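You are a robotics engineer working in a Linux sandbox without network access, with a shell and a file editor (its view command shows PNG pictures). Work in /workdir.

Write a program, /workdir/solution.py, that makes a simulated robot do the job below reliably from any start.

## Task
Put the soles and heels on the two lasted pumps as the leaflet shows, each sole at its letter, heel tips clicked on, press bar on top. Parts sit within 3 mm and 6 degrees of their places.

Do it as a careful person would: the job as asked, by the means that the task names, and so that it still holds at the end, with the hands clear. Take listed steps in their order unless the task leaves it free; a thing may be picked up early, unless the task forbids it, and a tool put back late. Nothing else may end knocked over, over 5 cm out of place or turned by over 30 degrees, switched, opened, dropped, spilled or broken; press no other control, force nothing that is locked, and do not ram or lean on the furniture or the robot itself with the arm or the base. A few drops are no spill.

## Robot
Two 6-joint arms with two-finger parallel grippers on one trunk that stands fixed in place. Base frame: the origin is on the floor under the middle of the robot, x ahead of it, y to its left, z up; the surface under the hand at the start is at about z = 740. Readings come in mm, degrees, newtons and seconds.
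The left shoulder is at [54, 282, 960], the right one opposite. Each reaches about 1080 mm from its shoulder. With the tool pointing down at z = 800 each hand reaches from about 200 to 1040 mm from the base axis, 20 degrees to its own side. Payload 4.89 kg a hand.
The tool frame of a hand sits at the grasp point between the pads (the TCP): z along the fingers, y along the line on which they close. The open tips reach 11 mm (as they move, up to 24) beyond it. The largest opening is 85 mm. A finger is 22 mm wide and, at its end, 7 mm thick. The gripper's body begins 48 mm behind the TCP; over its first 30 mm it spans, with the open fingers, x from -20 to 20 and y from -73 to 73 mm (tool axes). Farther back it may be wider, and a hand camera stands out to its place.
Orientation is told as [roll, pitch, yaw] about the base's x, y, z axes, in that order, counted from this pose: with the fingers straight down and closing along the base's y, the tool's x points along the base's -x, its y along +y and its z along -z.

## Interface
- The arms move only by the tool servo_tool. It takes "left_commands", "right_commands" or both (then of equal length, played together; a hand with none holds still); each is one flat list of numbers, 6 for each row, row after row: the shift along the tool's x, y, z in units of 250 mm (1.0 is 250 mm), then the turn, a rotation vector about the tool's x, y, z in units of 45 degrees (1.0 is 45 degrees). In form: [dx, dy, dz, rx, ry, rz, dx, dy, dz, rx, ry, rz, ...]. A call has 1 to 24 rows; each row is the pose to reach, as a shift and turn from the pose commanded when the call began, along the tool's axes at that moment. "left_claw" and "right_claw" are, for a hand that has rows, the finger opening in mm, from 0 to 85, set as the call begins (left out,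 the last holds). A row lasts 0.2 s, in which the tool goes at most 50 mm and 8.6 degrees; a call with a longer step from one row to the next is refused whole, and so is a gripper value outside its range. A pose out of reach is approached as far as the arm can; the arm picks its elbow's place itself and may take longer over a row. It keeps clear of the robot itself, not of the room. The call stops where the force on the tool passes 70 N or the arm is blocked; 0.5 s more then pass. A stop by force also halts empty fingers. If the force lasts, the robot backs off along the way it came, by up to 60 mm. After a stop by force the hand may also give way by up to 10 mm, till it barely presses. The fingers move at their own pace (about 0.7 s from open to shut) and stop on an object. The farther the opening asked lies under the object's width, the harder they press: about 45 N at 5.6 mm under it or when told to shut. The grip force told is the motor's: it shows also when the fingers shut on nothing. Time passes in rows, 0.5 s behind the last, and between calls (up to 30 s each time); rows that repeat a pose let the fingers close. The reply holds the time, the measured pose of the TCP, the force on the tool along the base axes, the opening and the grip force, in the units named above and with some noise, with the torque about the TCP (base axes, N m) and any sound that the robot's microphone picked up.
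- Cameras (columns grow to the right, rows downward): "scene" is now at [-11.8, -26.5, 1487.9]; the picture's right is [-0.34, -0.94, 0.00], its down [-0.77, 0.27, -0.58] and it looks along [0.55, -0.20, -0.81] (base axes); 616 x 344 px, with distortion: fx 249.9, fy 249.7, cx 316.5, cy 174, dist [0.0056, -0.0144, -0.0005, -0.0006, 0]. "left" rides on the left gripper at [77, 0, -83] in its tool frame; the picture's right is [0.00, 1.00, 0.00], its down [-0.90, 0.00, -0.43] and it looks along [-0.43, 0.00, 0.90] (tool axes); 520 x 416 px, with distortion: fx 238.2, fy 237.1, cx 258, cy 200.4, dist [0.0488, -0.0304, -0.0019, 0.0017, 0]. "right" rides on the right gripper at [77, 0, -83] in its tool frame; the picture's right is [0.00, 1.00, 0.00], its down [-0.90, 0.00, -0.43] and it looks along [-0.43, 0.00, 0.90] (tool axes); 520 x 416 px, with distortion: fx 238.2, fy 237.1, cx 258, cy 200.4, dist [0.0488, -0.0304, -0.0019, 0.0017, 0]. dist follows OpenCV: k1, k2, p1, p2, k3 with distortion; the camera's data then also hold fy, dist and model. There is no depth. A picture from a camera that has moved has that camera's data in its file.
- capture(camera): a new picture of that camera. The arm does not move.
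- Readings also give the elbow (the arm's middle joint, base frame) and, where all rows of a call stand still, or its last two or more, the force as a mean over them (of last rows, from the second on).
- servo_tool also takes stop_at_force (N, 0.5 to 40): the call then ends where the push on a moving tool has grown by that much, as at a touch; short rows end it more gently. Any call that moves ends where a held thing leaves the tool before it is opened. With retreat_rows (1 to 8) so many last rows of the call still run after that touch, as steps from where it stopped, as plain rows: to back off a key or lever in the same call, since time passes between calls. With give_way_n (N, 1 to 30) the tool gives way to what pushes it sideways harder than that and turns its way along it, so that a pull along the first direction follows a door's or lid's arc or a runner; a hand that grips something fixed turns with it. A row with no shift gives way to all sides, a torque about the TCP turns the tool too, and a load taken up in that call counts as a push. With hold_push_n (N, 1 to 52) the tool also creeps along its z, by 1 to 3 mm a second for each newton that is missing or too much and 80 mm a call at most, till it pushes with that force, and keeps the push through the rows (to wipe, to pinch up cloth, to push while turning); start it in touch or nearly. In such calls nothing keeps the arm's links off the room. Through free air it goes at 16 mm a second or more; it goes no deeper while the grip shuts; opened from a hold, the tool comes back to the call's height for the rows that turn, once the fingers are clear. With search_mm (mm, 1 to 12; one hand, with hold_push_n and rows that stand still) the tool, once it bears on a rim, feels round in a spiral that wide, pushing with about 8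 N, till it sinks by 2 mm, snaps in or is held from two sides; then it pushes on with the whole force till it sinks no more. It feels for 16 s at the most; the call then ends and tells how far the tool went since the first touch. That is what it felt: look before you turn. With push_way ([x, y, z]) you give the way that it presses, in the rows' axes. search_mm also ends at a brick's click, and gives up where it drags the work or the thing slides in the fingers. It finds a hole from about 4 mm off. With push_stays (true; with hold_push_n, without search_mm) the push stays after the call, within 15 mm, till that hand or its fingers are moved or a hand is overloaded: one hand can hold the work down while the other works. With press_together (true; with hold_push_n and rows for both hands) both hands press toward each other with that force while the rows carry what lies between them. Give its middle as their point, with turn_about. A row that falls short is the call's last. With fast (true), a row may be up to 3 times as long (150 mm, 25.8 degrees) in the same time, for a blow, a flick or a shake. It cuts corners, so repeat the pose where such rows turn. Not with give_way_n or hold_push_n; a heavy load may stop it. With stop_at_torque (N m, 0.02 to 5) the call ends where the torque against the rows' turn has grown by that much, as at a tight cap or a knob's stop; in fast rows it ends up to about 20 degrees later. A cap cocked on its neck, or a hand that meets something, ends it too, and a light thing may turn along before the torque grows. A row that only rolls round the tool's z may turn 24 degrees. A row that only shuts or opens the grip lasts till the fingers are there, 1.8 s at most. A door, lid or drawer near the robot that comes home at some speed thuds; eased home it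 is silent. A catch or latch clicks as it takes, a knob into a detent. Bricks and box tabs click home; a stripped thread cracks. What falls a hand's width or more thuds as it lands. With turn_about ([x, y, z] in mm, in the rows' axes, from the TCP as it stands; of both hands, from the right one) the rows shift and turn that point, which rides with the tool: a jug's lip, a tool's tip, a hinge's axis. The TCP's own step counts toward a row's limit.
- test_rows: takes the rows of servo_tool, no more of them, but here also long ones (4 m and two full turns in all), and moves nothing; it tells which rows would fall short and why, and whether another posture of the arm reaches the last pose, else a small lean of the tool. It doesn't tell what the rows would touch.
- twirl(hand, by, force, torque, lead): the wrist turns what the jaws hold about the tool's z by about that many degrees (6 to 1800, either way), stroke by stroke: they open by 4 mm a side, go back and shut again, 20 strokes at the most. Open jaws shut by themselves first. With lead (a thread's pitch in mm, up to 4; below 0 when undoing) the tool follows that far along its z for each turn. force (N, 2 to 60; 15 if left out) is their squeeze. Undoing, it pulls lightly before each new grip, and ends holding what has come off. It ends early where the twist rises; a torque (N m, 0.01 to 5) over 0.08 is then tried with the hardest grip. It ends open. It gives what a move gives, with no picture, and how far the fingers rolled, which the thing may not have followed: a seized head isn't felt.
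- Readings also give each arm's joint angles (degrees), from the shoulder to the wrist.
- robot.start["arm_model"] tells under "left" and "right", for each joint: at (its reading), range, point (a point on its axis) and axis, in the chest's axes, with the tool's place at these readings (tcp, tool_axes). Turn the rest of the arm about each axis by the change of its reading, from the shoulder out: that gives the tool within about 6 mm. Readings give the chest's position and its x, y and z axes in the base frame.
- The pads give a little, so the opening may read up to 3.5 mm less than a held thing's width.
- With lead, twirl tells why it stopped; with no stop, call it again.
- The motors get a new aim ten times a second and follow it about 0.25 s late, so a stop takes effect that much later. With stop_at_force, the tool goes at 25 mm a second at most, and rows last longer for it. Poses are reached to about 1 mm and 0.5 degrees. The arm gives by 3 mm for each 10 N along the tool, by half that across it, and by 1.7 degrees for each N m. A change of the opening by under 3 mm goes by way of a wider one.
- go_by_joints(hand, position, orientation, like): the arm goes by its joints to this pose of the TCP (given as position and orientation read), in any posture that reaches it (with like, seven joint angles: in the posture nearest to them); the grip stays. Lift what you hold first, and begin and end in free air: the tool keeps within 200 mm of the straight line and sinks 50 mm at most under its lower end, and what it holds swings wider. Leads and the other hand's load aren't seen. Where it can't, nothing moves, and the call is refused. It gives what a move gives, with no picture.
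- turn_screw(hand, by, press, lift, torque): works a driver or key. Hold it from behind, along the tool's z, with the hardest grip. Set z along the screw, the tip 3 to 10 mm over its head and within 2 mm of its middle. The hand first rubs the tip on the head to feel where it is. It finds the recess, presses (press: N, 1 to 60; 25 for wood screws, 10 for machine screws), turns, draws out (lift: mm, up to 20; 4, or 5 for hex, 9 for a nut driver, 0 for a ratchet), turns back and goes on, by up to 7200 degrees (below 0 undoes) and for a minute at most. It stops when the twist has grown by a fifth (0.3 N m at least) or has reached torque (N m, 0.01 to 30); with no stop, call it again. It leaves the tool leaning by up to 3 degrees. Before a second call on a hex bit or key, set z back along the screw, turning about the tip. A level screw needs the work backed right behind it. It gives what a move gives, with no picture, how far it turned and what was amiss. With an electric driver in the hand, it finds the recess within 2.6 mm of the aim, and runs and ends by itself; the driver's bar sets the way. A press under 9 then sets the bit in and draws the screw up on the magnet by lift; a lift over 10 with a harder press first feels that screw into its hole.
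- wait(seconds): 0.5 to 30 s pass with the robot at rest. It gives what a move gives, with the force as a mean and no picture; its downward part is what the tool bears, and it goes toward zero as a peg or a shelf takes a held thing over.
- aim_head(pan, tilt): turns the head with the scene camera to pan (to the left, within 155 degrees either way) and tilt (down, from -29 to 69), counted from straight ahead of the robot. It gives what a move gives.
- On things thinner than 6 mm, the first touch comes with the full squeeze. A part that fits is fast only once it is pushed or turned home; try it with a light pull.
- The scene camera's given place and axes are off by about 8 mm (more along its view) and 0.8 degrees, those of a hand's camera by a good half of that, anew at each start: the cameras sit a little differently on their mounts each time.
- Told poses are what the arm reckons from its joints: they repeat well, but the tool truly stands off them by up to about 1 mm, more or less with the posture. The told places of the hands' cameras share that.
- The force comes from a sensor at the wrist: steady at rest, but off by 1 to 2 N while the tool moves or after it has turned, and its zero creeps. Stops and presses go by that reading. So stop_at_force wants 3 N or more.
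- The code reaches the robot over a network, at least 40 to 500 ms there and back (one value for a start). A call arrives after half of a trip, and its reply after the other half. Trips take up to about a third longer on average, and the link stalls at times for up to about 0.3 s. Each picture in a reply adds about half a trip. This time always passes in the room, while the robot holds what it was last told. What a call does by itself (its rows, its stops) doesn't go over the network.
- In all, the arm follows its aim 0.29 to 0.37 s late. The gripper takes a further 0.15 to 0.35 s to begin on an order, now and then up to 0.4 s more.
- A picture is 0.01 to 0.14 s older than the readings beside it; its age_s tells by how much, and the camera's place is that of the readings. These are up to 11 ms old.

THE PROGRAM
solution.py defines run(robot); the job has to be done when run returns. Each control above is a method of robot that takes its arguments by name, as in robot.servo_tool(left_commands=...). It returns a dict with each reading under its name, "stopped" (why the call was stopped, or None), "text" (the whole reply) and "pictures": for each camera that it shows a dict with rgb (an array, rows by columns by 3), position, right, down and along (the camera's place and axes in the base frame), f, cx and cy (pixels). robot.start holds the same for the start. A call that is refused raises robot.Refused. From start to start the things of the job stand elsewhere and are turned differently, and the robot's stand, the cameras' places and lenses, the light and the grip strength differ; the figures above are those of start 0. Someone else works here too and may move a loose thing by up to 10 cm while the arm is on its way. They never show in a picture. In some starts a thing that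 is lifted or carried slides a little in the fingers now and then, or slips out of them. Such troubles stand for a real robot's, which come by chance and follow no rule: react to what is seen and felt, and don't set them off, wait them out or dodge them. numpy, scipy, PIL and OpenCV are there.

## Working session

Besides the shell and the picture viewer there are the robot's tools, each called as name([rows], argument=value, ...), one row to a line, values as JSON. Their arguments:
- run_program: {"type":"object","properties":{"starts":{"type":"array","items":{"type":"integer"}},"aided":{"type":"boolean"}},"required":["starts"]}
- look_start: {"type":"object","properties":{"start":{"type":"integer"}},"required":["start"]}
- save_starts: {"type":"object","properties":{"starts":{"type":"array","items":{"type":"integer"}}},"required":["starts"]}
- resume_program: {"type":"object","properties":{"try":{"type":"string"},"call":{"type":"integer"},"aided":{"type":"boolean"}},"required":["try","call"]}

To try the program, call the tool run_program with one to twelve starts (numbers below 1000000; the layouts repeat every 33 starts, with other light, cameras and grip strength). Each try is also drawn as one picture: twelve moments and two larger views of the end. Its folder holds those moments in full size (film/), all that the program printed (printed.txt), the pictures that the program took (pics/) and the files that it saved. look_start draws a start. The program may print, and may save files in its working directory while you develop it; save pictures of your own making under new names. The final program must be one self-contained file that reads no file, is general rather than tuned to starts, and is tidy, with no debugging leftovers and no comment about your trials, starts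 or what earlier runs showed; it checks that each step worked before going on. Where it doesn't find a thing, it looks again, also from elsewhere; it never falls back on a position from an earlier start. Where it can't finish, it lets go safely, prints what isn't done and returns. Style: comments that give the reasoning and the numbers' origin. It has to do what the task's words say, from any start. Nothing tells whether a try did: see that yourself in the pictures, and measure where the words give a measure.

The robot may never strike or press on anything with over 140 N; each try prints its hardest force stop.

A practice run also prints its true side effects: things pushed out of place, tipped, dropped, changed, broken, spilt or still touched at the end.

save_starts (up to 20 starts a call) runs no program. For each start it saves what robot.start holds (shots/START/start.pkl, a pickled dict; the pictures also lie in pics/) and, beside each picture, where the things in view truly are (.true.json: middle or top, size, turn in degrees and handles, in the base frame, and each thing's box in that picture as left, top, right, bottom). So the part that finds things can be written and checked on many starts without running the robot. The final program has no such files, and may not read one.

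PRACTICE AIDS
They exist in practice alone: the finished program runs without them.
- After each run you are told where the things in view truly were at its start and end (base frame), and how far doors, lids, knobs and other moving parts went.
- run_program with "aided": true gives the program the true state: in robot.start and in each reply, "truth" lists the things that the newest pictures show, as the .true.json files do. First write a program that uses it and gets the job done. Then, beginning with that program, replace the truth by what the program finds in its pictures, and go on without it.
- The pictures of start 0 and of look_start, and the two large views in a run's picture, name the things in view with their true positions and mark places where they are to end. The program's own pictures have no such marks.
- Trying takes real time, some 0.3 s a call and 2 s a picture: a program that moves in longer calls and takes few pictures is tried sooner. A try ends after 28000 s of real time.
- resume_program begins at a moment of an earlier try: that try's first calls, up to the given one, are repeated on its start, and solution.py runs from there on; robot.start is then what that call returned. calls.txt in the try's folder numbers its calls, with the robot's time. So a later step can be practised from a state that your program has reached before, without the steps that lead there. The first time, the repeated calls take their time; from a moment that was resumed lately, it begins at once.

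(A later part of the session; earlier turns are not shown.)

```bash
cd /workdir && wc -l src/*.py dev/*.py && cat build.sh && ls runs | tail -30
```

```text
    89 src/a_base.py
    94 src/b_shapes.py
   221 src/c_work.py
   311 src/d_vision.py
   172 src/e_scan.py
   135 src/f_arm.py
   155 src/g_world.py
   102 src/h_look.py
   206 src/i_grip.py
   133 src/j_handle.py
   166 src/k_job.py
    86 dev/ba.py
    20 dev/cam.py
    50 dev/collect.py
    44 dev/data.py
     9 dev/ed.py
    35 dev/ev.py
    17 dev/f1.py
    38 dev/f2.py
    24 dev/fake.py
  1852 dev/good_017.py
    56 dev/lib0.py
    12 dev/lst.py
    30 dev/plan.py
    21 dev/rec.py
    26 dev/replay.py
    67 dev/shapefit.py
    67 dev/shapefitb.py
    14 dev/sheet.py
    13 dev/show.py
  1784 dev/sol.py
  1608 dev/sol_old.py
    18 dev/sum.py
    39 dev/sweep.py
    15 dev/t.py
    68 dev/trace.py
    26 dev/viz.py
    10 dev/x1.py
  7833 total
#!/bin/bash
# usage: build.sh [extra files]  -> solution.py
cd /workdir
cat src/*.py "$@" > solution.py
cat src/*.py > dev/sol.py
005_start0
006_start28
007_start28
008_start3
009_start0
009_start2
009_start20
009_start28
010_start35
010_start36
010_start47
011_start40
011_start45
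011_start52
011_start53
011_start54
011_start65
012_start36
013_start0
014_start36
015_start36
016_start35
016_start36
016_start40
017_start40
017_start45
017_start47
017_start53
017_start54
017_start65
```

```bash
cd /workdir && cat src/a_base.py src/b_shapes.py src/c_work.py
```

```text
"""Fit soles and heels to two lasted pumps, in the leaflet's order.

Every part is a known rigid shape. Its pose comes from fitting that shape's edges to pictures of
the hand cameras: where it lies, again in the fingers just before it goes on, and once more when it
is on. Units are mm, degrees and newtons; a pose is a 4 x 4 matrix.
"""
import collections
import contextlib
import copy
import functools
import itertools

import cv2
import numpy as np
from scipy import ndimage
from scipy.spatial.transform import Rotation

# ------------------------------------------------------------------------------------------------
# Poses
# ------------------------------------------------------------------------------------------------

UP = np.array([0.0, 0.0, 1.0])


def unit(v):
    v = np.asarray(v, float)
    return v / np.maximum(np.linalg.norm(v, axis=-1, keepdims=True), 1e-9)


def thinned(items, count):
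    return items[np.linspace(0, len(items), min(count, len(items)), endpoint=False).astype(int)]


def shift(x, y=None, z=None):
    pose = np.eye(4)
    pose[:3, 3] = x if y is None else (x, y, z)
    return pose


def turn(vector, about=(0.0, 0.0, 0.0)):
    """The turn by a rotation vector (degrees) about a point."""
    pose = np.eye(4)
    pose[:3, :3] = cv2.Rodrigues(np.radians(np.asarray(vector, float)))[0]
    pose[:3, 3] = about - pose[:3, :3] @ about
    return pose


def flat(position, heading):
    return shift(position) @ turn([0, 0, heading])


def inverse(pose):
    out = np.eye(4)
    out[:3, :3] = pose[:3, :3].T
    out[:3, 3] = -pose[:3, 3] @ pose[:3, :3]
    return out


def apply(pose, points):
    return np.asarray(points, float) @ pose[:3, :3].T + pose[:3, 3]


def apply_each(poses, points):
    return points @ np.ascontiguousarray(poses[:, :3, :3].swapaxes(1, 2)) + poses[:, None, :3, 3]


def rotation_vector(pose):
    return Rotation.from_matrix(pose[:3, :3]).as_rotvec(degrees=True)


def angle(a, b):
    return float(np.degrees(np.arccos(np.clip(unit(a) @ unit(b), -1, 1))))


def heading_of(pose):
    return float(np.degrees(np.arctan2(pose[1, 0], pose[0, 0])))


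def swing(a, b):
    """The rotation vector of the shortest turn that takes direction a to direction b."""
    return unit(np.cross(a, b)) * angle(a, b)


def gap(a, b, point=(0.0, 0.0, 0.0)):
    """How far two poses are apart: mm at a point that rides with them, and degrees."""
    return (float(np.linalg.norm(apply(a, point) - apply(b, point))),
            float(np.linalg.norm(rotation_vector(inverse(a) @ b))))


# ------------------------------------------------------------------------------------------------
# Solids. All dimensions of the work were measured in calibrated close-up pictures.
# ------------------------------------------------------------------------------------------------

def join_distances(a, b):
    """Signed distance to a solid, from the signed distances in two perpendicular directions."""
    return np.hypot(np.maximum(a, 0), np.maximum(b, 0)) + np.minimum(np.maximum(a, b), 0)


def circle(x, y, radius, corners=12):
    a = np.arange(corners) * 2 * np.pi / corners
    radius = radius / np.cos(np.pi / corners)  # the sides' middles, which get sampled, lie on it
    return np.c_[x + radius * np.cos(a), y + radius * np.sin(a)]


def rectangle(x0, x1, y0, y1):
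    return np.array([[x0, y0], [x1, y0], [x1, y1], [x0, y1]], float)


def mirrored(half):
    """A counter-clockwise outline from its left half, given from back to front."""
    half = np.array(half, float)
    return np.vstack([half * [1, -1], half[::-1]])


def level(height):
    return height if callable(height) else lambda x: np.full(np.shape(x), float(height))


class Slab:
    """An outline drawn out between two heights, which may vary along x.

    With `head`, the top has that smaller outline, so the sides lean in.
    """

    def __init__(self, outline, bottom, top, head=None):
        self.outline, self.bottom, self.top = outline, level(bottom), level(top)
        self.head = outline if head is None else head
        x = np.linspace(outline[:, 0].min(), outline[:, 0].max(), 30)
        self.low = np.r_[outline.min(0), self.bottom(x).min()]
        self.high = np.r_[outline.max(0), self.top(x).max()]
        self.corner = self.low[:2] - 12
        size = np.ceil((self.high[:2] + 12 - self.corner) * 2).astype(int)  # half-mm cells
        inside = np.zeros(size[::-1], np.uint8)
        cv2.fillPoly(inside, [np.int32((outline - self.corner) * 32)], 1, shift=4)
        self.field = (cv2.distanceTransform(1 - inside, cv2.DIST_L2, 5)
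                      - cv2.distanceTransform(inside, cv2.DIST_L2, 5) + inside) / 2

    def across(self, p):
        """Signed distance from the outline, as seen from above."""
        cell = (p[..., :2] - self.corner) * 2
        kept = np.clip(cell, 0, np.array(self.field.shape[::-1]) - 1)
        i = (kept + 0.5).astype(int)
        near = self.field[i[..., 1], i[..., 0]]
        beyond = np.maximum(np.maximum(self.low[:2] - p[..., :2], p[..., :2] - self.high[:2]), 0)
        far = np.hypot(beyond[..., 0], beyond[..., 1])
        return np.where(far > 0, np.maximum(near, far), near)

    def distance(self, p):
        x = np.clip(p[..., 0], self.low[0], self.high[0])
        return join_distances(self.across(p), np.maximum(self.bottom(x) - p[..., 2], p[..., 2] - self.top(x)))

    def edges(self, spacing=2.5, hollow=False):
        """Samples of the upper and the lower rim.

        Each has: point, tangent, normal of the flat face, normal of the side, and the way to the
        other rim. A hollow slab is a hole or a pocket: its sides and its floor face inward.
        """
        count = len(self.outline)
        lengths = np.linalg.norm(np.roll(self.outline, -1, 0) - self.outline, axis=1)
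        steps = np.where(lengths < 0.5, 0, np.maximum(1, np.round(lengths / spacing))).astype(int)
        i = np.repeat(np.arange(count), steps)
        share = np.concatenate([(np.arange(n) + 0.5) / max(n, 1) for n in steps])[:, None]

        def rim(outline, height):
            way = outline[(i + 1) % count] - outline[i]
            p = outline[i] + share * way
            slope = np.clip(height(p[:, 0] + 0.5) - height(p[:, 0] - 0.5), -0.6, 0.6)
            return (np.c_[p, height(p[:, 0])], unit(np.c_[way, slope * way[:, 0]]),
                    unit(np.c_[-slope, 0 * slope, 1 + 0 * slope]))

        upper, along, face = rim(self.head, self.top)
        lower, along_below, floor = rim(self.outline, self.bottom)
        sign = -1 if hollow else 1
        side = sign * unit(np.cross(along, upper - lower))
        return (np.stack([upper, along, face, side, lower - upper], 1),
                np.stack([lower, along_below, -sign * floor, side, upper - lower], 1))

    def face_points(self, spacing, margin):
        x, y = np.meshgrid(*(np.arange(self.low[k] + margin + 0.5, self.high[k], spacing) for k in (0, 1)))
        p = np.c_[x.ravel(), y.ravel(), self.top(x.ravel())]
        return p[self.across(p) <= -margin]


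# ------------------------------------------------------------------------------------------------
# The work. A shoe's frame lies on its heel seat midway between the two pins, x toward the toe.
# ------------------------------------------------------------------------------------------------

BENCH = 740.0
SEAT = 95.0                # heel seat over the bench
SHOE_Y = 56.0              # each shoe's pins, from the jig's middle; +y is the one lettered L
PINS, PIN_TOP = (-12.0, 12.0), 41.0
POCKET = np.array([163.2, 6.3])   # middle of the cork's and the pad's pocket on the left shoe
POST_Y, POST_TOP = 116.0, 70.0
RISE = 35.0                # forepart over the heel seat
RECESS = 2.5               # depth of the shank's groove and of both pockets
STEEL, LEATHER = 2.0, 3.5  # thickness of shank and outsole


def arch(x):
    """Height of the shoe's bottom along its length; shank and outsole follow it."""
    t = np.clip((np.asarray(x) - 26.3) / 109.2, 0, 1)
    return RISE * t * t * (3 - 2 * t)


def heel_outline(back, front, half):
    a = np.linspace(0, np.pi / 2, 13)
    round_end = np.c_[back + 1.03 * half * (1 - np.cos(a) ** 0.87), half * np.sin(a) ** 0.87]
    return mirrored(np.vstack([round_end, [front, half]]))


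def pad_outline(play=0.0):
    return mirrored([[-23 - play, 14 + 0.5 * play], [-15 - 0.3 * play, 20.4 + play],
                     [4 + 0.3 * play, 17.4 + play], [23 + play, 8 + 0.65 * play]])


def shank_outline():
    a = np.linspace(0, np.pi / 2, 5)
    return mirrored(np.vstack([np.c_[-15.2 - 5.6 * np.cos(a), 7 * np.sin(a)],
                               np.c_[116.2 + 5.3 * np.cos(a), 7 * np.sin(a)][::-1]]))


SOLE_X = np.array([-27.5, -24, -19, -13, -5, 5, 16, 28, 42, 56, 68, 80, 90, 100, 112, 124, 134, 144,
                   156, 168, 180, 200, 218.8])
SOLE_INNER = np.array([9.4, 15.9, 20.6, 23.5, 25.8, 27.1, 26.4, 24.3, 22.4, 21.8, 19.9, 18.4, 18.3, 21.2,
                       25.7, 27.9, 29.7, 29.9, 28.1, 25.5, 20.5, 11.3, 2.8])
SOLE_OUTER = np.array([9.4, 15.9, 20.6, 23.5, 25.8, 27.1, 26.4, 24.3, 22.4, 21.6, 22.5, 23.9, 26.1, 30.8,
                       37.0, 40.6, 42.9, 43.0, 40.4, 36.3, 29.2, 15.2, 1.5])


def sole_outline(side):
    left, right = (SOLE_OUTER, SOLE_INNER)[::side]
    return np.vstack([[[-29.4, 0]], np.c_[SOLE_X, -right], np.c_[SOLE_X, left][::-1]])


def hole_rims(top, places=PINS, radius=2.83):
    return [Slab(circle(x, 0, radius), 0, top).edges(hollow=True)[0] for x in places]


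class Kind:
    """A kind of thing: its solids, the edges that show in pictures, and its colour.

    `marks` are edges within the outline, such as holes, which tell one end from the other.
    `rests` are the rolls and pitches (toe down) at which the search for it begins.
    """

    def __init__(self, name, colour, slabs, marks=(), rests=((0, 0),), spacing=2.5):
        self.name, self.colour, self.slabs = name, colour, slabs
        self.rests = [turn([0, pitch, 0]) @ turn([roll, 0, 0]) for roll, pitch in rests]
        self.guises = [self]
        body = self.body = slabs[0]
        self.rim, under = body.edges(spacing)
        self.marks = np.vstack([self.rim[:0], *marks])
        self.edges = np.vstack([self.rim, under, self.marks])
        self.centre = (body.low + body.high) / 2
        self.radius = float(np.max(body.high - body.low)) / 2
        self.face = body.face_points(max(np.sqrt(cv2.contourArea(np.float32(body.outline)) / 70), 4), 2.5)
        self.skin = np.vstack([self.rim[::2, 0], under[::2, 0]])
        self.cover = np.vstack([slab.face_points(0.65, 0) for slab in slabs] + [body.edges(0.65)[1][:, 0]])


def on_edge(shank, side):
    """A shank on edge mirrors the bench in its faces; all that shows is its upper edge, a bright line."""
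    guise = copy.copy(shank)
    guise.colour, guise.rests, guise.marks = "line", [turn([90 * side, 0, 0])], shank.marks[:0]
    upper = shank.edges[side * shank.edges[:, 0, 1] > 5]
    guise.face = (upper[:, 0] + upper[:, 4] / 2)[:len(upper) // 2]
    upper[:, 0] += 0.5 * upper[:, 2]  # blur widens so thin a line
    upper[:, 4] *= 10
    guise.rim = guise.edges = upper
    return guise


def outsole(name, side):
    body = Slab(sole_outline(side), arch, lambda x: arch(x) + LEATHER + RECESS * (x > 134))
    pocket = Slab(pad_outline(1.6) + POCKET * [1, side], RISE + LEATHER, RISE + LEATHER + RECESS)
    return Kind(name, "leather", [body], hole_rims(LEATHER) + [pocket.edges(4, hollow=True)[0]],
                ((0, 0), (0, 7), (0, 13), (30, 8), (-30, 8)), 4)


def heel_part(name, colour, foot, head, height, pierced=True):
    return Kind(name, colour, [Slab(heel_outline(*foot), 0, height, heel_outline(*head))],
                hole_rims(height) if pierced else ())


def parts_board(side):
    """The board with its rests for the outsole and the shank, and the pedestals of the thin parts."""
    rests = [(-116, -76, -97, -65, 14), (44, 68, -105, -57, 49), (-144, -104, -2, 8, 14), (-9, -4, -11, 17, 50),
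             (38, 62, -7, 13, 14), (116, 140, -7, 13, 14), (-56, -28, 69, 93, 14), (114, 140, 69, 93, 14)]
    slabs = [Slab(rectangle(x0, x1, *sorted((side * y0, side * y1))), 0, top) for x0, x1, y0, y1, top in rests]
    return Kind("parts board", "board", [Slab(rectangle(-162, 162, -122, 122), 0, 6)] + slabs,
                [slab.edges(5)[0] for slab in slabs[:4]], spacing=10)


SHANK = Kind("steel shank", "steel", [Slab(shank_outline(), arch, lambda x: arch(x) + STEEL)],
             hole_rims(STEEL), ((0, 20.5), (0, 13), (0, 0), (180, -14)))
SHANK.guises += [on_edge(SHANK, 1), on_edge(SHANK, -1)]
CORK = Kind("cork filler", "cork", [Slab(pad_outline(), 0, 3)])
PAD = Kind("grip pad", "black", [Slab(pad_outline(), 0, 5)])
SOLES = {1: outsole("left outsole", 1), -1: outsole("right outsole", -1)}
BLOCK = heel_part("heel block", "maroon", (-28.1, 27.1, 25.5), (-25.6, 24.7, 23.0), 16)
TRIM = heel_part("heel trim", "brass", (-25.2, 24.5, 22.7), (-25.2, 24.5, 22.7), 4)
LIFT = heel_part("heel lift", "pine", (-24.9, 24.4, 22.5), (-23.7, 23.1, 21.3), 12)
TIP = heel_part("heel tip", "black", (-23.6, 23.1, 21.1), (-23.2, 22.7, 20.7), 8, pierced=False)
KNOB = Slab(circle(0, 0, 11.5, 20), 10, 35)
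BAR = Kind("press bar", "yellow", [Slab(rectangle(-130, 130, -12, 12), 0, 10), KNOB],
           hole_rims(10, (-POST_Y, POST_Y), 4.6) + [KNOB.edges(3)[0]], spacing=4)
BOARDS = {side: parts_board(side) for side in (1, -1)}
PLATE = Kind("jig plate", "blue", [Slab(rectangle(-62.2, 211.3, -128, 128), -SEAT, 8 - SEAT)]
             + [Slab(circle(x, y, 8), -SEAT, 14 - SEAT) for x in (-45, 195) for y in (-112, 112)], spacing=8)

STOCK = {SHANK: 2, CORK: 2, SOLES[1]: 1, SOLES[-1]: 1, PAD: 2, BLOCK: 2, TRIM: 2, LIFT: 2, TIP: 2, BAR: 1}


class Step:
    """A part and its place in the jig's frame. `entry` is how high over it the part meets its guides."""

    def __init__(self, kind, side, height):
        self.kind, self.side = kind, side
        self.pinned = kind not in (CORK, PAD)
        x, y = POCKET if kind in (CORK, PAD, BAR) else (0, 0)
        self.places = [flat([x, side * (SHOE_Y + y), height], a) for a in ((90, -90) if kind is BAR else (0,))]
        self.entry = POST_TOP - height if kind is BAR else PIN_TOP - height if self.pinned else RECESS
        self.name = kind.name + {1: " on pump L", -1: " on pump R", 0: ""}[side]
        self.thing = self.goal = self.hand = None  # once it has been put on


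def leaflet():
    """The steps in the leaflet's order, with each part's height over the heel seat."""
    layers = [(SHANK, -RECESS), (CORK, RISE - RECESS), (None, 0), (PAD, RISE + LEATHER),
              (BLOCK, LEATHER), (TRIM, LEATHER + 16), (LIFT, LEATHER + 20), (TIP, LEATHER + 32)]
    return ([Step(kind or SOLES[side], side, height) for kind, height in layers for side in (1, -1)]
            + [Step(BAR, 0, RISE + LEATHER + 5)])


class Thing:
    def __init__(self, kind, pose, merit=1.0):
        self.kind, self.guise, self.pose, self.merit, self.fitted = kind.guises[0], kind, pose, merit, False
        self.centre = apply(pose, kind.centre)
        corners = apply(pose, [c for slab in kind.slabs for c in itertools.product(*zip(slab.low, slab.high))])
        self.low, self.high = corners.min(0), corners.max(0)

    def encloses(self, points, margin):
        return np.all((points > self.low - margin) & (points < self.high + margin), -1)

    def overlaps(self, other):
        """Whether the two can only be sightings of one and the same thing."""
        return max(np.mean(a.distance(apply(b.pose, b.kind.face)) < (9 if a.kind is b.kind else 3))
                   for a, b in ((self, other), (other, self))) > 0.6

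    def distance(self, points, reach=30):
        local = apply(inverse(self.pose), points)
        first, last = local.min(0) - reach, local.max(0) + reach
        return np.min([slab.distance(local) for slab in self.kind.slabs
                       if slab is self.kind.body or np.all(slab.low < last) and np.all(slab.high > first)], 0)


class Jig:
    """The plate with the two pumps, and the corner of the room that it is bolted into.

    Its frame lies midway between the two shoes' frames.
    """
    centre = np.array([75.0, 0.0, 0.0])

    def __init__(self):
        def last(x):
            return np.interp(x, [-29, 0, 50, 80, 110, 140, 170, 200, 219], [-55, -66, -65, -50, -28, -10, 2, 18, 30])

        self.shoes, self.rods, hollows = [], [], []
        for side in (1, -1):
            y = side * SHOE_Y
            self.shoes.append(Slab(sole_outline(side) * [1, 1.015] + [0, y], last, arch))
            hollows += [Slab(pad_outline(1.6) + POCKET * [1, side] + [0, y], RISE - RECESS, RISE),
                        Slab(rectangle(-22.7, 134.8, y - 9, y + 9), lambda x: arch(x) - RECESS, arch)]
            self.rods += [(x, y, 2.5, PIN_TOP) for x in PINS] + [(POCKET[0], side * POST_Y, 4, POST_TOP)]
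            self.rods += [(16, y, 14, -50), (156, side * 62, 10, 0)]  # the lasts' stands
        self.edges = np.vstack([rim for hollow in hollows for rim in hollow.edges(3.5, hollow=True)]
                               + [shoe.edges(8)[0] for shoe in self.shoes] + [PLATE.edges])
        self.pale = np.vstack([hollow.face_points(11, 2) for hollow in hollows])
        bottoms = np.vstack([shoe.face_points(11, 2) for shoe in self.shoes])
        self.maroon = bottoms[np.all([hollow.across(bottoms) > 2 for hollow in hollows], 0)]
        self.corner = np.array([-130.0, -200.0, -100.0])
        grid = np.moveaxis(np.mgrid[0:210, 0:200, 0:125], 0, -1) * 2.0 + self.corner
        self.field = np.minimum(*(shoe.distance(grid) for shoe in self.shoes))
        for x, y, radius, top in self.rods:
            across = np.hypot(grid[..., 0] - x, grid[..., 1] - y) - radius
            self.field = np.minimum(self.field, join_distances(across, grid[..., 2] - top))

    def distance(self, p):
        """Distance from the shoes, pins and posts, out of a table of 2 mm cells."""
        cell = (p - self.corner) / 2
        kept = np.clip(cell, 0, np.array(self.field.shape) - 1)
        return (ndimage.map_coordinates(self.field, np.moveaxis(kept, -1, 0), order=1)
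                + np.abs(cell - kept).max(-1) * 1.5)

    @staticmethod
    def room_distance(p):
        """Distance from the right wall, the back wall and the leaflet, which leans back on a ledge."""
        x, y, z = p[..., 0], p[..., 1], p[..., 2]
        slope = 0.893 * (252 - x) + 0.451 * (z - 35)
        front = np.maximum(slope, join_distances(250 - x, 20 - z))
        leaflet = join_distances(front, np.abs(y) - 225)
        return np.minimum(np.minimum(y + 480.5, 412.5 - x), leaflet)
```

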